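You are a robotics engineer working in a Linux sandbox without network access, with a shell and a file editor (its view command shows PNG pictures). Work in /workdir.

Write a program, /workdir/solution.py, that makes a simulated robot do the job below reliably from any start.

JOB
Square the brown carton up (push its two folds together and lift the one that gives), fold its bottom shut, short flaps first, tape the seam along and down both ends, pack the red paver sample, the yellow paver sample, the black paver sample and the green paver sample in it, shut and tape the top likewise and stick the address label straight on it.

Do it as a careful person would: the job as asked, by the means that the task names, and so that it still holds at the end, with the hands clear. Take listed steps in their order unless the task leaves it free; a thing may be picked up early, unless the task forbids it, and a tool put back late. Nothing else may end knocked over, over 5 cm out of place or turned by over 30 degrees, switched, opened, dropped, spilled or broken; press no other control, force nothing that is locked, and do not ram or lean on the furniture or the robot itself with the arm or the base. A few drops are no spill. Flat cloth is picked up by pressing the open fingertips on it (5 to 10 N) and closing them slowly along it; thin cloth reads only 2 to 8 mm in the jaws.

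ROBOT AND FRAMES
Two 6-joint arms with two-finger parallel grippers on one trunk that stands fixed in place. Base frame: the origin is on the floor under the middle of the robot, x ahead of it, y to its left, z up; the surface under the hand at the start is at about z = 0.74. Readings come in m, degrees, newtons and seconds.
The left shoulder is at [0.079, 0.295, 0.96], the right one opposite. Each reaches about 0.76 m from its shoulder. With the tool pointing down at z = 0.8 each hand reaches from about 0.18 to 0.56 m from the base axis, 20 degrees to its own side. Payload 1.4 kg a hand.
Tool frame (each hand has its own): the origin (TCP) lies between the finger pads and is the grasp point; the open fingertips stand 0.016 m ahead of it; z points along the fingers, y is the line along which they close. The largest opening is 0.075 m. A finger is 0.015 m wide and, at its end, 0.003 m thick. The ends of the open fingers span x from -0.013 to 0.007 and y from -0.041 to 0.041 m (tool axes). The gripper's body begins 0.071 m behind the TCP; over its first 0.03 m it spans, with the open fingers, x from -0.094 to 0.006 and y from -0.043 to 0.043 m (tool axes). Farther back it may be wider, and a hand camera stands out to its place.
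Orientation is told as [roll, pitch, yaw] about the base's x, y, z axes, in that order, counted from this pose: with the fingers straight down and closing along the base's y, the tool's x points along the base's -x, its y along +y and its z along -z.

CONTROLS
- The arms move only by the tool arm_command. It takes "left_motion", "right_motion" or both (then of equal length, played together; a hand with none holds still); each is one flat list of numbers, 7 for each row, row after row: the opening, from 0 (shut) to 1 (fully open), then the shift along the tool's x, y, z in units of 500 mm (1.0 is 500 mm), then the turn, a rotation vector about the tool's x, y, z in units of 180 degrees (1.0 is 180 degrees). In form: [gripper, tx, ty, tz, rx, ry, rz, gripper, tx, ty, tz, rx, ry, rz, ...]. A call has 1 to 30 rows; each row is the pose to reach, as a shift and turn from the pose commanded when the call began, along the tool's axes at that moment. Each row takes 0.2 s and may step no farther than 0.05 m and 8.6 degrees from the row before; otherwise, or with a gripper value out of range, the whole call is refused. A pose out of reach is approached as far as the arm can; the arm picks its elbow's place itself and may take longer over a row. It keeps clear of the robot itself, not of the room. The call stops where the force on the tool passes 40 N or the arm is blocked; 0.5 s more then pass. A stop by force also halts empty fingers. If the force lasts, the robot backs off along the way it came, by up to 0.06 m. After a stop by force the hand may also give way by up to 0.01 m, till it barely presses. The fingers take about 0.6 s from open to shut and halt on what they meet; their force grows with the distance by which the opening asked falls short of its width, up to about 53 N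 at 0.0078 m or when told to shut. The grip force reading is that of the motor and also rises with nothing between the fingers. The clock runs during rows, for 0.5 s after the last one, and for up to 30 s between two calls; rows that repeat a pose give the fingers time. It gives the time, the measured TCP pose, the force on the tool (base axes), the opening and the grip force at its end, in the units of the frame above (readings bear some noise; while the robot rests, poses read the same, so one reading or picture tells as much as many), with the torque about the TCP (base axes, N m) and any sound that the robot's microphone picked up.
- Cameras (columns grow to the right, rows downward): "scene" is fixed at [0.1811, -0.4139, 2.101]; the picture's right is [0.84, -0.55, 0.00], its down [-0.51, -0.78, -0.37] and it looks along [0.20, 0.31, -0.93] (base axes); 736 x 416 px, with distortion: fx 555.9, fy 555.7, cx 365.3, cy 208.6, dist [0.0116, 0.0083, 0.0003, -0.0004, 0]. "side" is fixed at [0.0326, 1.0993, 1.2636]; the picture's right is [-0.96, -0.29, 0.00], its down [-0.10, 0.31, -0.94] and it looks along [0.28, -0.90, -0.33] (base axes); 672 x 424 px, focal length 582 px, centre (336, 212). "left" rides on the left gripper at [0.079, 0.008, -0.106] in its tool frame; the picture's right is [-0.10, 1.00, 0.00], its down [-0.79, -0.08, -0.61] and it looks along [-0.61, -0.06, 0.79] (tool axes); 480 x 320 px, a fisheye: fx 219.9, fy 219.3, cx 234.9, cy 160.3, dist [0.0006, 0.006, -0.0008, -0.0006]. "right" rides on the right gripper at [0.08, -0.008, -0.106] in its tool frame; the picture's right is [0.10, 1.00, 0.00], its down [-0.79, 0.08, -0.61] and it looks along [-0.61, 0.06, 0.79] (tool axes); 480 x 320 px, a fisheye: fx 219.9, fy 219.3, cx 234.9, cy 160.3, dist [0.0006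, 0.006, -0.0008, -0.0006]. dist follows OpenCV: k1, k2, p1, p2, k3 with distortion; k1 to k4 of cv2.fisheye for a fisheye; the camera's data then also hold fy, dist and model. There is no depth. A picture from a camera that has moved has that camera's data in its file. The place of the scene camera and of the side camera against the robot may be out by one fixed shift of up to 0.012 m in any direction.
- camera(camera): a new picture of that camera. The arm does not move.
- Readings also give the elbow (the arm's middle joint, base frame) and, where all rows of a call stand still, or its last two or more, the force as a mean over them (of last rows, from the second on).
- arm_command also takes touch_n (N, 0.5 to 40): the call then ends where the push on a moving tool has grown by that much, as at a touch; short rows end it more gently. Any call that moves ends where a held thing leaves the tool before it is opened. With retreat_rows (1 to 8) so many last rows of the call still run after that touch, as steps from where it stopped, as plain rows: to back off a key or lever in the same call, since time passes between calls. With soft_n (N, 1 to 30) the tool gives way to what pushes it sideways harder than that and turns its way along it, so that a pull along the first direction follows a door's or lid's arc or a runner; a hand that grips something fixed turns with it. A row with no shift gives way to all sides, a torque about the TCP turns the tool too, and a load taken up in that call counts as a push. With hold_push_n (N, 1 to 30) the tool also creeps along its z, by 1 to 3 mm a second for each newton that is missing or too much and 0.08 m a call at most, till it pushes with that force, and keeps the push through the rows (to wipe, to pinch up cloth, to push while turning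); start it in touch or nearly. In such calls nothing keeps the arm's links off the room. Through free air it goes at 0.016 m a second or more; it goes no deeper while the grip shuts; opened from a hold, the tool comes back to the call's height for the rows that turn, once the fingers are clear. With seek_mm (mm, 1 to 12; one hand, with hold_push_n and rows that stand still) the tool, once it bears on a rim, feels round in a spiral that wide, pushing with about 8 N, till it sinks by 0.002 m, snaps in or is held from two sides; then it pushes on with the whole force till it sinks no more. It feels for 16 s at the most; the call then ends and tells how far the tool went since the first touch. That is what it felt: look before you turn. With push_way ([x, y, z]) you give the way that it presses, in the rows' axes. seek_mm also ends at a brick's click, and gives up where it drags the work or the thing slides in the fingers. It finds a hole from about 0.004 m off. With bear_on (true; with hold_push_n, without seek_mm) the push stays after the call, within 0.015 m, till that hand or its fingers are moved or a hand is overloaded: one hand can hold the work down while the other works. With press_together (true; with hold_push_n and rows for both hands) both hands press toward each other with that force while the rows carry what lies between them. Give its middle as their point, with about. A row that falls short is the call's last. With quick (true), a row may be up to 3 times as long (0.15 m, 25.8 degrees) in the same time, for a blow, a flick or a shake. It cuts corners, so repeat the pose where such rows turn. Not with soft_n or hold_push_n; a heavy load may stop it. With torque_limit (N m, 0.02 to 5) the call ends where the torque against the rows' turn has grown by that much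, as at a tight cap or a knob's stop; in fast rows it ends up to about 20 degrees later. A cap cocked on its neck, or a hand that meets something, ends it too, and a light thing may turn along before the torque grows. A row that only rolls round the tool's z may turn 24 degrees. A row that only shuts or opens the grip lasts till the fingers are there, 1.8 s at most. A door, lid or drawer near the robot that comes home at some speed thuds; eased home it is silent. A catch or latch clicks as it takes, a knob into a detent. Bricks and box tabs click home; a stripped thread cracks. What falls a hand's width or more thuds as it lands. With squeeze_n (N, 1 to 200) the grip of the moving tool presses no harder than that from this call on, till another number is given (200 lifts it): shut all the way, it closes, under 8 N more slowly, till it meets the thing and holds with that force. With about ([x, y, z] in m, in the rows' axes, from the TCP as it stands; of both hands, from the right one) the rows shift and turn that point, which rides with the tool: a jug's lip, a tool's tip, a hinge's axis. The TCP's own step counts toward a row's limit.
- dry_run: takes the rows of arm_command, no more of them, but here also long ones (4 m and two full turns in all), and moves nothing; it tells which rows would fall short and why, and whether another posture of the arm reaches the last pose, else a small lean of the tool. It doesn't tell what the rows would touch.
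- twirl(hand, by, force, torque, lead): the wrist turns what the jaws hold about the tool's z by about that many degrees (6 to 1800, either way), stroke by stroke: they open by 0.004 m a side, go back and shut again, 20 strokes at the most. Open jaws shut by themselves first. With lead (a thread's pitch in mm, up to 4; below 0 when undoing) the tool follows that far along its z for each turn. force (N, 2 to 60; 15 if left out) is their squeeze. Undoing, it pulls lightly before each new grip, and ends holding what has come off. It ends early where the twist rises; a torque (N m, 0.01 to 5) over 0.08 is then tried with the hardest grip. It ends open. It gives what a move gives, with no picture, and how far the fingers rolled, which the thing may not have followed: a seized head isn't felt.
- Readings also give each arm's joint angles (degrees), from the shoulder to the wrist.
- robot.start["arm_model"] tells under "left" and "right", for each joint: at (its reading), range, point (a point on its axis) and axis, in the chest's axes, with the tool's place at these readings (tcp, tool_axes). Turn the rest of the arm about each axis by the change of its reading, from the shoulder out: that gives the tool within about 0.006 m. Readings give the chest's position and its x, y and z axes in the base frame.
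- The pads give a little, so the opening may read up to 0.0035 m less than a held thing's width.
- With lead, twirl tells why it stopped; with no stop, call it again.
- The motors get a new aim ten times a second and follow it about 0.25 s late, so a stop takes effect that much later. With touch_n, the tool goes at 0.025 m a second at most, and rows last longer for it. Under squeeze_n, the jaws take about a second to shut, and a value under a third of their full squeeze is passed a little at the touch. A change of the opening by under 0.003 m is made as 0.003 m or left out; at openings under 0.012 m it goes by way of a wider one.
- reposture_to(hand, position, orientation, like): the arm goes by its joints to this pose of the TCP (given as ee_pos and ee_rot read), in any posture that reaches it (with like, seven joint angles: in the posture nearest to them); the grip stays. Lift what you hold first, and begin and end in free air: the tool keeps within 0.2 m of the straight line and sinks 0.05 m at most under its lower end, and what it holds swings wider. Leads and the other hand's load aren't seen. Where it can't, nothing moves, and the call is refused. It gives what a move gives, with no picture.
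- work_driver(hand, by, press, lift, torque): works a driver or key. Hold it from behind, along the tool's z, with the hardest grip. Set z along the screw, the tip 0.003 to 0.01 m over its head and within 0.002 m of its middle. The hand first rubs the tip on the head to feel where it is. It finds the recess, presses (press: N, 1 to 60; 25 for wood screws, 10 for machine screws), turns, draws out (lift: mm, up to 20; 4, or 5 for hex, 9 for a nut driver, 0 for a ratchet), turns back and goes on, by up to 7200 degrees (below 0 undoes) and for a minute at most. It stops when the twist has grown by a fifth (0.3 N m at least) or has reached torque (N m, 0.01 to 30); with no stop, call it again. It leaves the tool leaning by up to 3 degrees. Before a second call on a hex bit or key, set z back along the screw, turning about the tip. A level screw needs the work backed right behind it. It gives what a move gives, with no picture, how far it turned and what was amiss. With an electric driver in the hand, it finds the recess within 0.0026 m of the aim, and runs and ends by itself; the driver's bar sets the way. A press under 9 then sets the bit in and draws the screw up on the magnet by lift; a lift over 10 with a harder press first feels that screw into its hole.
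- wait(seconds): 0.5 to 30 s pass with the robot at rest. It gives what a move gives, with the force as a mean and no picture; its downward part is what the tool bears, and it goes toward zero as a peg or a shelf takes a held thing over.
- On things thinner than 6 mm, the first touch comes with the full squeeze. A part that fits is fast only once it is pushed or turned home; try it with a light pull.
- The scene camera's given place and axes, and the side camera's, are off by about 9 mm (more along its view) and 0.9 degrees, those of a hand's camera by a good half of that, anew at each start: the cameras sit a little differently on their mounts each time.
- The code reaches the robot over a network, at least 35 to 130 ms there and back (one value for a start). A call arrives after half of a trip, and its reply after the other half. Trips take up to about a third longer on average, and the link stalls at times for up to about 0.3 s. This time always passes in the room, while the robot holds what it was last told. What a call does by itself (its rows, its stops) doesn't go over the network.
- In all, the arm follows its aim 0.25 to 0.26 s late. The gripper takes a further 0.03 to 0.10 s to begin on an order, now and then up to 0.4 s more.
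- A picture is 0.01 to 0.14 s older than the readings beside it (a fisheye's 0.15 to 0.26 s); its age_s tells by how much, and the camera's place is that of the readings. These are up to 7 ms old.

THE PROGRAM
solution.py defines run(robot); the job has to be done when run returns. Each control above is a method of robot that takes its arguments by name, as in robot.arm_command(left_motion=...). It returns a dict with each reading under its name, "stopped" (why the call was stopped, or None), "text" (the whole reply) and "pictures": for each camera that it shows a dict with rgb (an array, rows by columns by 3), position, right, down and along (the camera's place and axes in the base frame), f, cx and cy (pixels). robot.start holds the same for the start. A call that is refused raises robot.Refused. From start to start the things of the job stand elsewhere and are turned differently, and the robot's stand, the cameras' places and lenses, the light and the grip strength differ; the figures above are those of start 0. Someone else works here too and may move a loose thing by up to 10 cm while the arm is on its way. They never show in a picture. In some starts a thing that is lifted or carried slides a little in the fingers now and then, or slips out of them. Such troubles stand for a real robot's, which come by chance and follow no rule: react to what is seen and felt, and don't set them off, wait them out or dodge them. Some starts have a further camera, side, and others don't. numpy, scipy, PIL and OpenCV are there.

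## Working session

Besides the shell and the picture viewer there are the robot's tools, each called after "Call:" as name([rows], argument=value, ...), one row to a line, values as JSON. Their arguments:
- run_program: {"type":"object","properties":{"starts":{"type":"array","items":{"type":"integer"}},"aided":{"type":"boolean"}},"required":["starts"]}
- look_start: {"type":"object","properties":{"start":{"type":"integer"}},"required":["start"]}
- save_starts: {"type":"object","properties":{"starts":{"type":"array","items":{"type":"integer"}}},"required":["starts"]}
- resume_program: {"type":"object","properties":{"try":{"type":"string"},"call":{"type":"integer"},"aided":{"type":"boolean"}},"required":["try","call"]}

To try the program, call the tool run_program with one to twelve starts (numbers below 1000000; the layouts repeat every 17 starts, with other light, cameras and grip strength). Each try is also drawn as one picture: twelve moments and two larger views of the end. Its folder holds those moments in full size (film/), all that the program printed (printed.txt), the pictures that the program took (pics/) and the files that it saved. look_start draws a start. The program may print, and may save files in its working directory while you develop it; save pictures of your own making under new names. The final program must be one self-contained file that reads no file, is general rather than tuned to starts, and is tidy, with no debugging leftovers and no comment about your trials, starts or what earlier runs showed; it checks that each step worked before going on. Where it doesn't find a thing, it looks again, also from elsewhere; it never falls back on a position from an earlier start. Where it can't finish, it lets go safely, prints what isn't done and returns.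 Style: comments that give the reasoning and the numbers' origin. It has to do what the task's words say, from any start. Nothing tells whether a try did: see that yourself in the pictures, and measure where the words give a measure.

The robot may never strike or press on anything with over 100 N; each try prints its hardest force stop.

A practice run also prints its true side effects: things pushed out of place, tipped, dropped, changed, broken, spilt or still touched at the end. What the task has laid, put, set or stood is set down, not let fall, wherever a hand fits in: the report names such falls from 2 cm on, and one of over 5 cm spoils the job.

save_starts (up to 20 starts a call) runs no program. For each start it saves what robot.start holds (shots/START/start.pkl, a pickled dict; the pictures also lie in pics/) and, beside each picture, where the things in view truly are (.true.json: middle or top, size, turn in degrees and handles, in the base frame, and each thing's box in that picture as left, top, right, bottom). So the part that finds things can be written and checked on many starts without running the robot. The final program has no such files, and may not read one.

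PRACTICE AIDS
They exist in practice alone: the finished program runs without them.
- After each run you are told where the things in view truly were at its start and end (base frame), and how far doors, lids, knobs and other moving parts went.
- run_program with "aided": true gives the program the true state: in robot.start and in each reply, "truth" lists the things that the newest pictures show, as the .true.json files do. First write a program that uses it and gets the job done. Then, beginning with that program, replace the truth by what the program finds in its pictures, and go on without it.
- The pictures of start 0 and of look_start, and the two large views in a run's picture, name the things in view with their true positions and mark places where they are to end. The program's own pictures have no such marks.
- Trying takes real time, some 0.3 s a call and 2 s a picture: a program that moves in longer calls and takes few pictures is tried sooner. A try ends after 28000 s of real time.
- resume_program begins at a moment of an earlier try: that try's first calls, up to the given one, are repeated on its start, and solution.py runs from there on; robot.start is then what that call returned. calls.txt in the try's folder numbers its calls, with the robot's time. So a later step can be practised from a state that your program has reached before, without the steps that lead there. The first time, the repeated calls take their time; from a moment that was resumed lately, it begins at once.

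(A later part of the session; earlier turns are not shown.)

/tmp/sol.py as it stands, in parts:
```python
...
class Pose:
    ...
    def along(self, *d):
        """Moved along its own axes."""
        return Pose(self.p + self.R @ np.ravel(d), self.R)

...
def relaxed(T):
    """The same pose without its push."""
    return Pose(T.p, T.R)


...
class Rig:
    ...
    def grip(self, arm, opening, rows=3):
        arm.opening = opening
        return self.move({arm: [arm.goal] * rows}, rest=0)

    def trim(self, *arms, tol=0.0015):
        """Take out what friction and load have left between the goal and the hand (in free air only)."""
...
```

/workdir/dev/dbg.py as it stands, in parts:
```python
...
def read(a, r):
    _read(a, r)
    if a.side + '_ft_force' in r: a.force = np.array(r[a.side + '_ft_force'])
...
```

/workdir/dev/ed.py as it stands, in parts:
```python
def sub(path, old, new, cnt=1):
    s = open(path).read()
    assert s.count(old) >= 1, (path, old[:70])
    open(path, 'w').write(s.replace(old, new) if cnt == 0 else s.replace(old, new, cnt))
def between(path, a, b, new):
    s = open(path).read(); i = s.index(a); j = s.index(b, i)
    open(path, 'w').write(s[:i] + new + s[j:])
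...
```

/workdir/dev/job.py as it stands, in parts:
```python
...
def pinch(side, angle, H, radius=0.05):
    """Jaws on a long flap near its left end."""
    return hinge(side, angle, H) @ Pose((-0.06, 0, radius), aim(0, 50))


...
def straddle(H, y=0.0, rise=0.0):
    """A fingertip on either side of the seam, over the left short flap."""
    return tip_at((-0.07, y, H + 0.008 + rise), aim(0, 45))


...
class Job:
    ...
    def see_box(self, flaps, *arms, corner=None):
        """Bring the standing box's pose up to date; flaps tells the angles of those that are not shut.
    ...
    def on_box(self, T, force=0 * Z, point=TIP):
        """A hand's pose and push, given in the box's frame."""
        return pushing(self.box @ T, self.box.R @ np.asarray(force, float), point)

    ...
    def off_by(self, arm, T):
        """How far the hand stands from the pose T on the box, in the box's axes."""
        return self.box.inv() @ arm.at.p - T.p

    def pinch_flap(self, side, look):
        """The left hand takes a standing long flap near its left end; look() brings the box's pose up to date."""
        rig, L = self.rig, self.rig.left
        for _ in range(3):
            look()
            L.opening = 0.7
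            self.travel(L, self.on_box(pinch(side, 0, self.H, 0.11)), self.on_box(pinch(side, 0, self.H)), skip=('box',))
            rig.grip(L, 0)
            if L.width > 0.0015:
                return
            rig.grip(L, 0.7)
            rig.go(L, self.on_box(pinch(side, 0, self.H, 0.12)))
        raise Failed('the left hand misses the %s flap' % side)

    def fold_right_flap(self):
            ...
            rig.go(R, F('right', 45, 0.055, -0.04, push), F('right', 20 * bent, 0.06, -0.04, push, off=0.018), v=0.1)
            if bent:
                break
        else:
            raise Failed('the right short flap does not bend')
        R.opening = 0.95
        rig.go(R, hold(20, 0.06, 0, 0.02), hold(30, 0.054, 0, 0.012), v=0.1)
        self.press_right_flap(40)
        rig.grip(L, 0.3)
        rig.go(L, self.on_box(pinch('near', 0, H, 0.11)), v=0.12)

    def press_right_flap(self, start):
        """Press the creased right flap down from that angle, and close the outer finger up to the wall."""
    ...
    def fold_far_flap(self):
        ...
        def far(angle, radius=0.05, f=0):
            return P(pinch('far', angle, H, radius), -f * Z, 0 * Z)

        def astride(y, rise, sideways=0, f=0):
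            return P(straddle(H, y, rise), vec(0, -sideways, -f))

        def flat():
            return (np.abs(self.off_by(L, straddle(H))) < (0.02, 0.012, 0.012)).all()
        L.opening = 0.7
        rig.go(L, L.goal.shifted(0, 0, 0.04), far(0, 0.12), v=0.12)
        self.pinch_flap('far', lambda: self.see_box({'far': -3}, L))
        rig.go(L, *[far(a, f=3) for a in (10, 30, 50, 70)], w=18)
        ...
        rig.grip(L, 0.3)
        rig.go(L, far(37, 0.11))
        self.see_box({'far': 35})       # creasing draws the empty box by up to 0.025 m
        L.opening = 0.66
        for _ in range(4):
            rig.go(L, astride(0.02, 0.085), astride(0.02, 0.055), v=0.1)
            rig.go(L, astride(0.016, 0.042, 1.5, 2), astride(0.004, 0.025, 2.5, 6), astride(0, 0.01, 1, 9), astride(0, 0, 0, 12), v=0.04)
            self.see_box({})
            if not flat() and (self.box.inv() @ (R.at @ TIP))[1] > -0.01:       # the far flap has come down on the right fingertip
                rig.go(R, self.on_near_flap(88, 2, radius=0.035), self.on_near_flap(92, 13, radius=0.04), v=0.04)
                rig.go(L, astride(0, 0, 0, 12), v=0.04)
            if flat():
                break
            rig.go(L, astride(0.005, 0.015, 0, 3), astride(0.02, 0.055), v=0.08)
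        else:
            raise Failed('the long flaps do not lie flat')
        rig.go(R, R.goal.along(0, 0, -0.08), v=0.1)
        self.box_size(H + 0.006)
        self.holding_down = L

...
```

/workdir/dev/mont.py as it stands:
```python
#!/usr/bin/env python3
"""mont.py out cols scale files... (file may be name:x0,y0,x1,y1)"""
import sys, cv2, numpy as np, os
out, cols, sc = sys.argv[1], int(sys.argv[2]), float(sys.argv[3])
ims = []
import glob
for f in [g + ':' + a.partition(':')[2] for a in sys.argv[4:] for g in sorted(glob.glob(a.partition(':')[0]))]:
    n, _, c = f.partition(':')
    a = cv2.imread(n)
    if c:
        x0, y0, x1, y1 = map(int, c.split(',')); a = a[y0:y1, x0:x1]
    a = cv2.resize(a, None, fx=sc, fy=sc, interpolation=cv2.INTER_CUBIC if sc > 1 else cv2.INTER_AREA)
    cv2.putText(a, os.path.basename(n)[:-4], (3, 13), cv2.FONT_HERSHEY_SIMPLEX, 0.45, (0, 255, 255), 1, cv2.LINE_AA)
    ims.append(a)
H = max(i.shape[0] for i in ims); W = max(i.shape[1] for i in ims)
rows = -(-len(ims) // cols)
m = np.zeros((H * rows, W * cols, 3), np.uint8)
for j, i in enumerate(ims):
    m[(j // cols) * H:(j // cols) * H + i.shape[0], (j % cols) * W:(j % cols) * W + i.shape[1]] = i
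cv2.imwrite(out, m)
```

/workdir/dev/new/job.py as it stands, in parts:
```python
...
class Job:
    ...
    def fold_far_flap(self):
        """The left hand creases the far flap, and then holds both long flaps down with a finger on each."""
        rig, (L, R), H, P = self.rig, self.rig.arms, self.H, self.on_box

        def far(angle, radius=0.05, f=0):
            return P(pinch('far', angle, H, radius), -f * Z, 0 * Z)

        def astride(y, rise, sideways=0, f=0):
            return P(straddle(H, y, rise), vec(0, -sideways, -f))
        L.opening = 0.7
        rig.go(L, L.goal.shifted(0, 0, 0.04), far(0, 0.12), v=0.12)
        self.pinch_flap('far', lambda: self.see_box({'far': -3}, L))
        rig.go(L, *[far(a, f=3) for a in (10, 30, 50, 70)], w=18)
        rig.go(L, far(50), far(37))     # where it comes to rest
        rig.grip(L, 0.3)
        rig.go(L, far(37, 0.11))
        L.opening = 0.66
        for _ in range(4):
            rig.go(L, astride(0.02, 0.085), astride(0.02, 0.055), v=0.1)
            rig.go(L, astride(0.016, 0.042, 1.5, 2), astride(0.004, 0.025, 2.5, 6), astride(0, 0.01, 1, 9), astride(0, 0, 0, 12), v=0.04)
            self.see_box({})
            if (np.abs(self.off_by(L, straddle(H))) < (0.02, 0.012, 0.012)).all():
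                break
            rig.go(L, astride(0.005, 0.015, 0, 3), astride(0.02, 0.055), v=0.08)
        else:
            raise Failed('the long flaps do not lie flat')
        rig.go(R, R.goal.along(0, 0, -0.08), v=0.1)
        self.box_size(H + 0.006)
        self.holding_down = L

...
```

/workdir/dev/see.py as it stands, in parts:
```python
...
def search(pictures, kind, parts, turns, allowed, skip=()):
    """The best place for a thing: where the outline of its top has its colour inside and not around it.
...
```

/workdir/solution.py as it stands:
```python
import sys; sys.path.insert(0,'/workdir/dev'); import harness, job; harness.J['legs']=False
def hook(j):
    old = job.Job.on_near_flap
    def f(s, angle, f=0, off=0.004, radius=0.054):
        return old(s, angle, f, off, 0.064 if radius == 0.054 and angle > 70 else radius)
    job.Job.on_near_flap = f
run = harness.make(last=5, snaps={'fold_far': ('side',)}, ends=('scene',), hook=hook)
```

```bash
cd /workdir; python dev/show.py 096_start159 "STEP 5" 60 | cut -c1-220 | grep -v snap | tail -22; ls runs/096_start159/*.png | xargs -n1 basename | tr '\n' ' '; cat /tmp/dry.txt
```

```text
[131|257] take_over_near_flap:905 l e[-2 -2 -1] F[-1 -1 2] w18.1 r e[4 1 0] F[0 -3 6]
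[132|259] take_over_near_flap:908 l e[-1 -2 -3] F[2 1 0] w30.0 r e[5 1 0] F[0 -1 6]
[133|261] take_over_near_flap:909 l e[0 1 -1] F[1 1 0] w30.0 r e[5 2 -3] F[0 1 6]
[134|263] take_over_near_flap:911 r e[10 8 6] F[-1 -1 11] lag74
[135|266] fold_far_flap:949 l e[-2 0 6] F[-10 -3 -6] w52.1 r e[10 8 6] F[0 -1 11] lag74 | .428 -.151 -57 z864 lw88 rbf90 lbf90 fbf90
[138|266] FIT see_box:235 guess (.419 -.153 -58) got (.423 -.149 -56) [-2. 9.] share .98 true (.428 -.151 -57) ([.363, -.191, .864], -57.0,
[139|267] pinch_flap:802 l e[0 0 -8] F[7 2 4] w52.1 r e[10 7 6] F[-2 0 10] lag74
[140|269] pinch_flap:802 l e[-2 -1 -11] F[1 0 -1] w52.1 r e[10 7 6] F[-2 0 12] lag74
[141|271] pinch_flap:803 l e[-2 0 -11] F[0 0 0] w2.7 r e[10 7 6] F[-2 -1 12] lag74
[142|276] fold_far_flap:951 l e[-3 0 3] F[-5 1 8] w2.9 r e[10 6 5] F[-1 0 12] lag72 | .416 -.161 -58 z866 lw88 rbf90 lbf90 fbf90 Kbf66
[144|278] fold_far_flap:952 l e[-1 -2 -7] F[2 -1 0] w2.7 r e[9 5 3] F[0 1 10] lag70 | .414 -.162 -58 z864 lw88 rbf90 lbf90 fbf90 Kbf37 ftf9
[146|279] fold_far_flap:953 l e[-1 -2 -7] F[2 0 -1] w22.7 r e[9 5 3] F[1 2 11] lag70 | .414 -.162 -58 z864 lw88 rbf90 lbf90 fbf90 Kbf33 ftf9
[148|281] fold_far_flap:954 l e[0 -2 -3] F[0 0 -1] w22.7 r e[9 5 3] F[1 1 10] lag70 | .414 -.162 -58 z864 lw88 rbf90 lbf90 fbf90 Kbf33 ftf9
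[150|281] FIT see_box:235 guess (.423 -.149 -56) got (.410 -.160 -58) [37. 9.] share .99 true (.414 -.162 -58) ([.348, -.201, .863], -58.0,
[151|284] fold_far_flap:958 l e[0 -1 -3] F[0 0 -1] w49.8 r e[9 6 2] F[1 1 11] lag70 | .414 -.162 -58 z864 lw88 rbf90 lbf90 fbf90 Kbf38 ftf9
[153|287] fold_far_flap:959 l e[2 9 13] F[-4 -1 15] w49.8 lag115 r e[10 6 2] F[1 1 10] lag70 | .414 -.162 -58 z863 lw88 rbf90 lbf90 fbf90 Kbf67
[155|287] FIT see_box:235 guess (.410 -.160 -58) got (.411 -.161 -58) [. 9.] share .99 true (.414 -.162 -58) ([.348, -.201, .863], -58.0,
[156|290] fold_far_flap:962 l e[2 8 8] F[0 0 12] w49.8 lag111 r e[5 5 2] F[1 1 10] lag63 | .391 -.171 -67 z863 lw90 rbf90 lbf90 fbf90 Kbf69
[158|291] fold_far_flap:963 l e[2 8 8] F[0 0 15] w49.8 lag110 r e[5 5 2] F[1 2 11] lag63 | .391 -.171 -67 z863 lw90 rbf90 lbf90 fbf90 Kbf69
[160|293] fold_far_flap:969 l e[2 3 7] F[1 0 13] w50.4 lag110 r e[-2 -1 0] F[-1 0 -1] | .379 -.179 -70 z863 lw90 rbf89 lbf89 fbf75 Kbf68 Ktf-5 | .379 -.179 -70 z863 lw90 rbf89 lbf89 fbf75 Kbf68 Ktf-5
[163|294] checkpoint 06 call 163 real 728
[163|294] end real 728
film.png p121__scene.png p122__left.png p126__scene.png p136_fold_far_flap949_side.png p137__scene.png p138__left.png p143_fold_far_flap951_side.png p145_fold_far_flap952_side.png p147_fold_far_flap953_side.png p149_fold_far_flap954_side.png p150__scene.png p152_fold_far_flap958_side.png p154_fold_far_flap959_side.png p155__scene.png p157_fold_far_flap962_side.png p159_fold_far_flap963_side.png p161_fold_far_flap969_side.png p162_end05_scene.png 3 (0.41 -0.11 -56) (0.43 -0.19 -92) (0.39 -0.57 40) t 792 cpu 38 puts 6 nudges 0 slides 10 slide_carton:663fix=6 roll_left_half:1044fix=7 roll_left_half:1049fix=6 
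6 (0.41 -0.11 -56) (0.47 -0.15 -92) (0.54 -0.57 40) t 703 cpu 27 puts 4 nudges 0 slides 2 roll_left_half:1049fix=8 
16 (0.41 -0.11 -56) (0.43 -0.27 -92) (0.44 -0.66 10) t 791 cpu 35 puts 7 nudges 0 slides 5 roll_left_half:1044fix=7 roll_left_half:1049fix=6 
10 (0.41 -0.11 -56) (0.41 -0.23 -100) (0.56 -0.63 25) t 765 cpu 31 puts 6 nudges 0 slides 4 take:435fix=6 roll_left_half:1042gap=16 roll_left_half:1043gap=17 roll_left_half:1044fix=7 roll_left_half:1049fix=6 
```

```bash
cd /workdir && python dev/mont.py v/a.png 3 0.95 "runs/096_start159/p15[2-9]*side.png" "runs/096_start159/p161*.png" "runs/096_start159/p155__scene.png"
```

```text
(no output)
```

View /workdir/v/a.png

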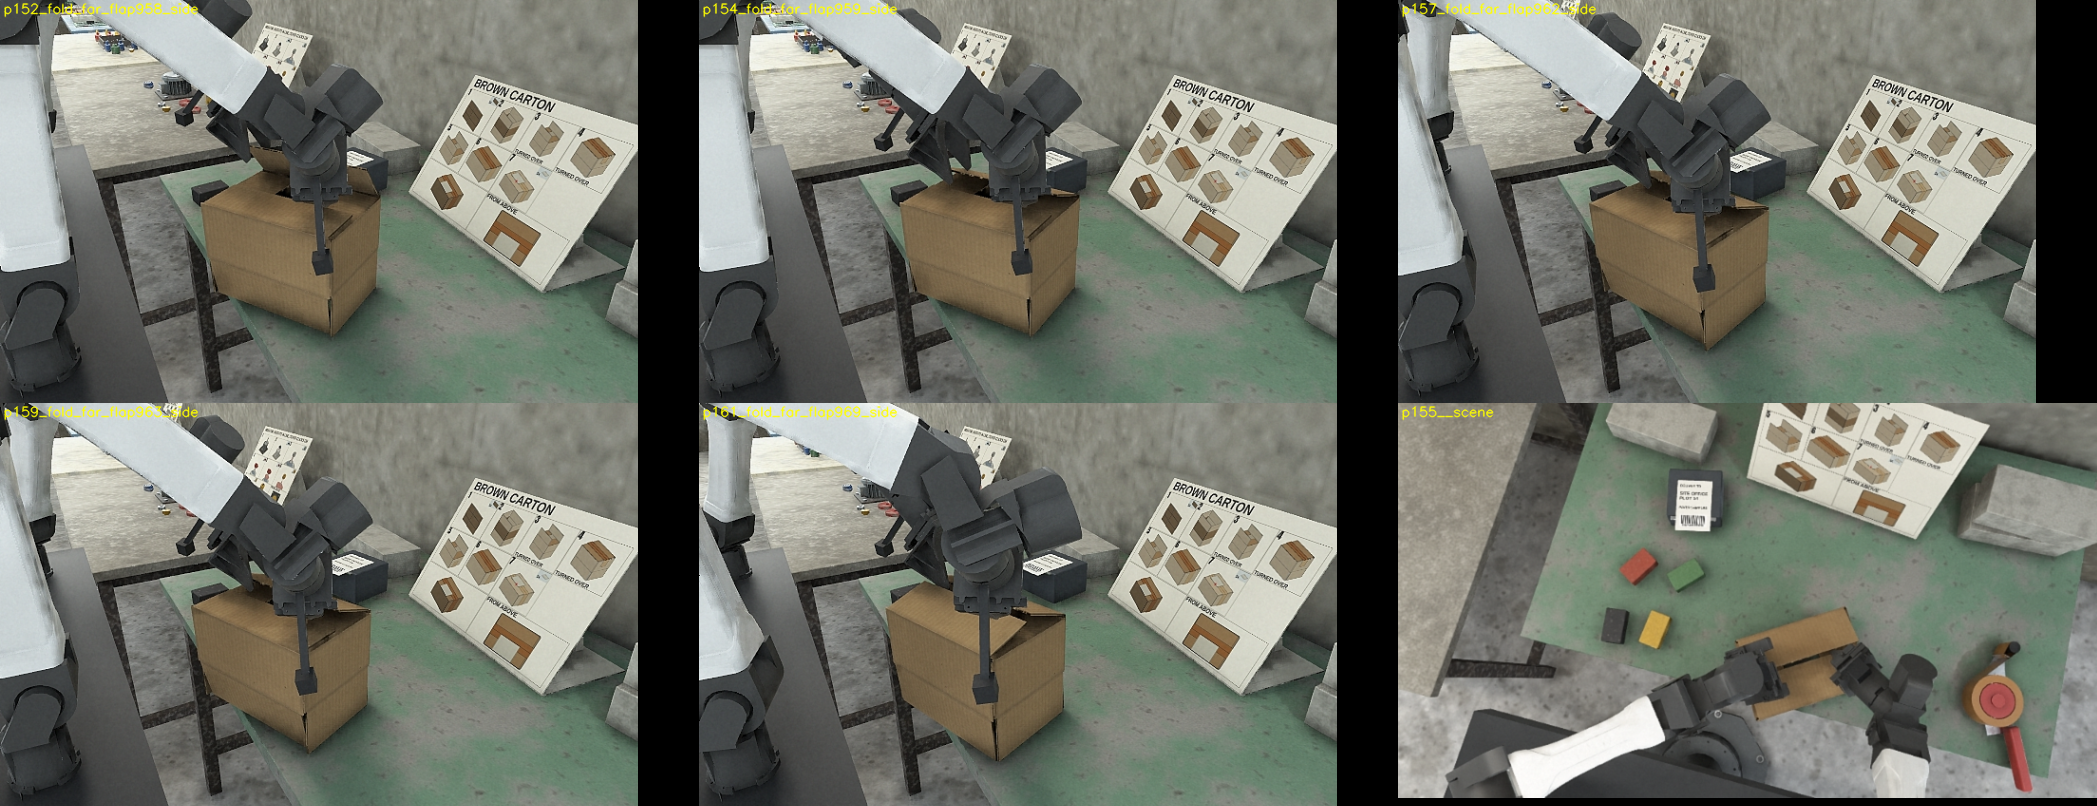

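```bash
cd /workdir && cat > dev/d_far.py <<'E'
import glob, re, numpy as np
rows = []
for f in sorted(glob.glob('/workdir/runs/0[89]*/log.txt')):
    t = open(f).read()
    for sec in re.split(r'=== STEP', t):
        if ' long' not in sec[:40] or 'bottom' not in sec[:40]: continue
        L = sec.split('\n'); k = [i for i, l in enumerate(L) if 'fold_far_flap' in l]
        if not k: continue
        fits = [re.search(r'true \(([-\d.]+) ([-\d.]+) (-?\d+)\)', l) for l in L[k[0]:] if 'FIT' in l]
        P = np.array([[float(x) for x in m.groups()] for m in fits if m])
        if len(P) < 2: continue
        g = re.search(r'got \(([-\d.]+) ([-\d.]+)', [l for l in L[k[0]:] if 'FIT' in l][0])
        le = lambda l: [int(x) for x in re.search(r' l e\[ *(-?\d+) +(-?\d+) +(-?\d+)\]', l).groups()]
        pin = le([l for l in L[k[0]:] if 'pinch_flap' in l][-1]); end = le(L[k[1]]); back = le(L[k[2]])
        a = np.radians(P[0, 2]); d = P[1, :2] - P[0, :2]
        rows.append([round(1000 * (d @ [-np.sin(a), np.cos(a)])), *pin[1:], *end[1:], *back[1:]])
R = np.array(sorted(rows)); print('slide pin_y pin_z end_y end_z back_y back_z'); print(R); print(np.corrcoef(R.T)[0].round(2))
E
python dev/d_far.py
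```

```text
Traceback (most recent call last):
  File "/workdir/dev/d_far.py", line 14, in <module>
    pin = le([l for l in L[k[0]:] if 'pinch_flap' in l][-1]); end = le(L[k[1]]); back = le(L[k[2]])
                                                                    ~~^^^^^^^^^
  File "/workdir/dev/d_far.py", line 13, in <lambda>
    le = lambda l: [int(x) for x in re.search(r' l e\[ *(-?\d+) +(-?\d+) +(-?\d+)\]', l).groups()]
                                    ^^^^^^^^^^^^^^^^^^^^^^^^^^^^^^^^^^^^^^^^^^^^^^^^^^^^^^^^^^^
AttributeError: 'NoneType' object has no attribute 'groups'
```

```bash
cd /workdir && sed -i "s/if 'fold_far_flap' in l\]/if 'fold_far_flap' in l and ' l e[' in l]/" dev/d_far.py && python dev/d_far.py
```

```text
slide pin_y pin_z end_y end_z back_y back_z
[[-18   0 -11   0   3  -2  -7]
 [-16   0 -11   1   4   1  -7]
 [-15  -4  -6  -4  -2  -2  -4]
 [-13   0 -11   3   0   2  -7]
 [-12  -1 -13   1  -1   0  -9]
 [-12  -1  -8   2   0   1  -6]
 [-11  -1 -10   1  -2   1  -8]
 [-11  -1 -10   2  -1   2  -8]
 [-10  -4 -11   0  -4   0  -8]
 [-10  -4  -5  -1  -2  -1  -3]
 [-10  -3  -8  -2  -4  -2  -5]
 [-10  -1 -10   4  -1   3  -7]
 [-10   0  -6   2  -2   2  -5]
 [ -9  -1 -10   4  -3   2  -8]
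 [ -9  -1  -9   1   1   2  -6]
 [ -9  -1  -4   1  -2   2  -3]
 [ -9   0  -9   3  -1   1  -6]
 [ -8  -3 -10   0  -4   0  -7]
 [ -8  -1 -12   3  -1   2  -9]
 [ -8   0  -8   2  -2   1  -6]
 [ -7  -1 -11   3  -3   2  -8]
 [ -7  -1 -10   1  -1   1  -6]
 [ -7  -1  -8   3  -1   2  -6]
 [ -7   0  -8   2  -2   2  -5]
 [ -7   0  -8   3  -3   2  -5]
 [ -6  -1  -3   1  -2   0  -2]
 [ -6  -1  -2   0  -1   1  -1]
 [ -5   0  -5   2  -2   2  -4]
 [ -5   0   2  -1   1   1   2]
 [ -5   1  -8   4  -3   3  -7]
 [ -5   1  -3   0   0   2  -2]
 [ -4  -3   0  -7   0  -5   1]
 [ -4  -1  -2   0  -1   1  -2]
 [ -4  -1  -1   0  -1   1   0]]
[ 1.    0.15  0.6  -0.02 -0.36  0.2   0.54]
```

```bash
cd /workdir/dev && cat > e1.py <<'E'
from ed import *
sub(J, '''self.on_box(pinch(side, 0, self.H)), skip=('box',))
''', '''self.on_box(pinch(side, 0, self.H)), skip=('box',))
            if side == 'far':       # swung about its hinge from too low a grip, the flap would draw the box along
                rig.trim(L, tol=0.003)
''')
sub(J, '''

        def flat():
            return (np.abs(self.off_by(L, straddle(H))) < (0.02, 0.012, 0.012)).all()
''', '''
''')
sub(J, '''        rig.grip(L, 0.3)
        rig.go(L, far(37, 0.11))
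        self.see_box({'far': 35})       # creasing draws the empty box by up to 0.025 m
''', '''        self.see_box({'far': 37})
        if (self.box.inv() @ (R.at @ TIP))[1] > 0.003:      # the box has slid under the right fingertip, and the far flap would come down on it
            near = self.on_near_flap
            rig.go(R, relaxed(R.goal), relaxed(R.goal).along(0, 0, -0.03), near(78, 2, radius=0.047), near(92, 13, radius=0.047), v=0.04)
            self.see_box({'far': 37})
        rig.grip(L, 0.3)
        rig.go(L, far(37, 0.11))
        L.bias = np.zeros(6)
''')
between(J, "            if not flat() and (self.box.inv()", "            rig.go(L, astride(0.005, 0.015, 0, 3)", '''            if (np.abs(self.off_by(L, straddle(H))) < (0.02, 0.012, 0.012)).all():
                break
''')
E
cat ed.py | tail -12; python e1.py; grep -n "def fold_far_flap" -A42 job.py
```

```text
def sub(path, old, new, cnt=1):
    s = open(path).read()
    assert s.count(old) >= 1, (path, old[:70])
    open(path, 'w').write(s.replace(old, new) if cnt == 0 else s.replace(old, new, cnt))
def between(path, a, b, new):
    s = open(path).read(); i = s.index(a); j = s.index(b, i)
    open(path, 'w').write(s[:i] + new + s[j:])
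J, SEE, C, FL, PL, SH = ('/workdir/dev/%s.py' % n for n in ('job', 'see', 'core', 'flaps', 'plan', 'shape'))
938:    def fold_far_flap(self):
939-        """The left hand creases the far flap, and then holds both long flaps down with a finger on each."""
940-        rig, (L, R), H, P = self.rig, self.rig.arms, self.H, self.on_box
941-
942-        def far(angle, radius=0.05, f=0):
943-            return P(pinch('far', angle, H, radius), -f * Z, 0 * Z)
944-
945-        def astride(y, rise, sideways=0, f=0):
946-            return P(straddle(H, y, rise), vec(0, -sideways, -f))
947-        L.opening = 0.7
948-        rig.go(L, L.goal.shifted(0, 0, 0.04), far(0, 0.12), v=0.12)
949-        self.pinch_flap('far', lambda: self.see_box({'far': -3}, L))
950-        rig.go(L, *[far(a, f=3) for a in (10, 30, 50, 70)], w=18)
951-        rig.go(L, far(50), far(37))     # where it comes to rest
952-        self.see_box({'far': 37})
953-        if (self.box.inv() @ (R.at @ TIP))[1] > 0.003:      # the box has slid under the right fingertip, and the far flap would come down on it
954-            near = self.on_near_flap
955-            rig.go(R, relaxed(R.goal), relaxed(R.goal).along(0, 0, -0.03), near(78, 2, radius=0.047), near(92, 13, radius=0.047), v=0.04)
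956-            self.see_box({'far': 37})
957-        rig.grip(L, 0.3)
958-        rig.go(L, far(37, 0.11))
959-        L.bias = np.zeros(6)
960-        L.opening = 0.66
961-        for _ in range(4):
962-            rig.go(L, astride(0.02, 0.085), astride(0.02, 0.055), v=0.1)
963-            rig.go(L, astride(0.016, 0.042, 1.5, 2), astride(0.004, 0.025, 2.5, 6), astride(0, 0.01, 1, 9), astride(0, 0, 0, 12), v=0.04)
964-            self.see_box({})
965-            if (np.abs(self.off_by(L, straddle(H))) < (0.02, 0.012, 0.012)).all():
966-                break
967-            rig.go(L, astride(0.005, 0.015, 0, 3), astride(0.02, 0.055), v=0.08)
968-        else:
969-            raise Failed('the long flaps do not lie flat')
970-        rig.go(R, R.goal.along(0, 0, -0.08), v=0.1)
971-        self.box_size(H + 0.006)
972-        self.holding_down = L
973-
974-    def fold_short_flaps(self):
975-        self.fold_right_flap()
976-        self.fold_left_flap()
977-
978-    def fold_long_flaps(self):
979-        self.fold_near_flap()
980-        self.fold_far_flap()
```

```bash
cd /workdir && (cd dev; OMP_NUM_THREADS=1 timeout 100 python dry.py 6) && python dev/build.py && python -c "import solution" && cp solution.py dev/sol_v3.py
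```

```text
6 (0.41 -0.11 -56) (0.47 -0.15 -92) (0.54 -0.57 40) t 703 cpu 28 puts 4 nudges 0 slides 2 roll_left_half:1050fix=8 
unused [] twice set() lines 2374 longest 155
undefined ['x', 'dip', 'name', 'j', 'z', 'a']
```

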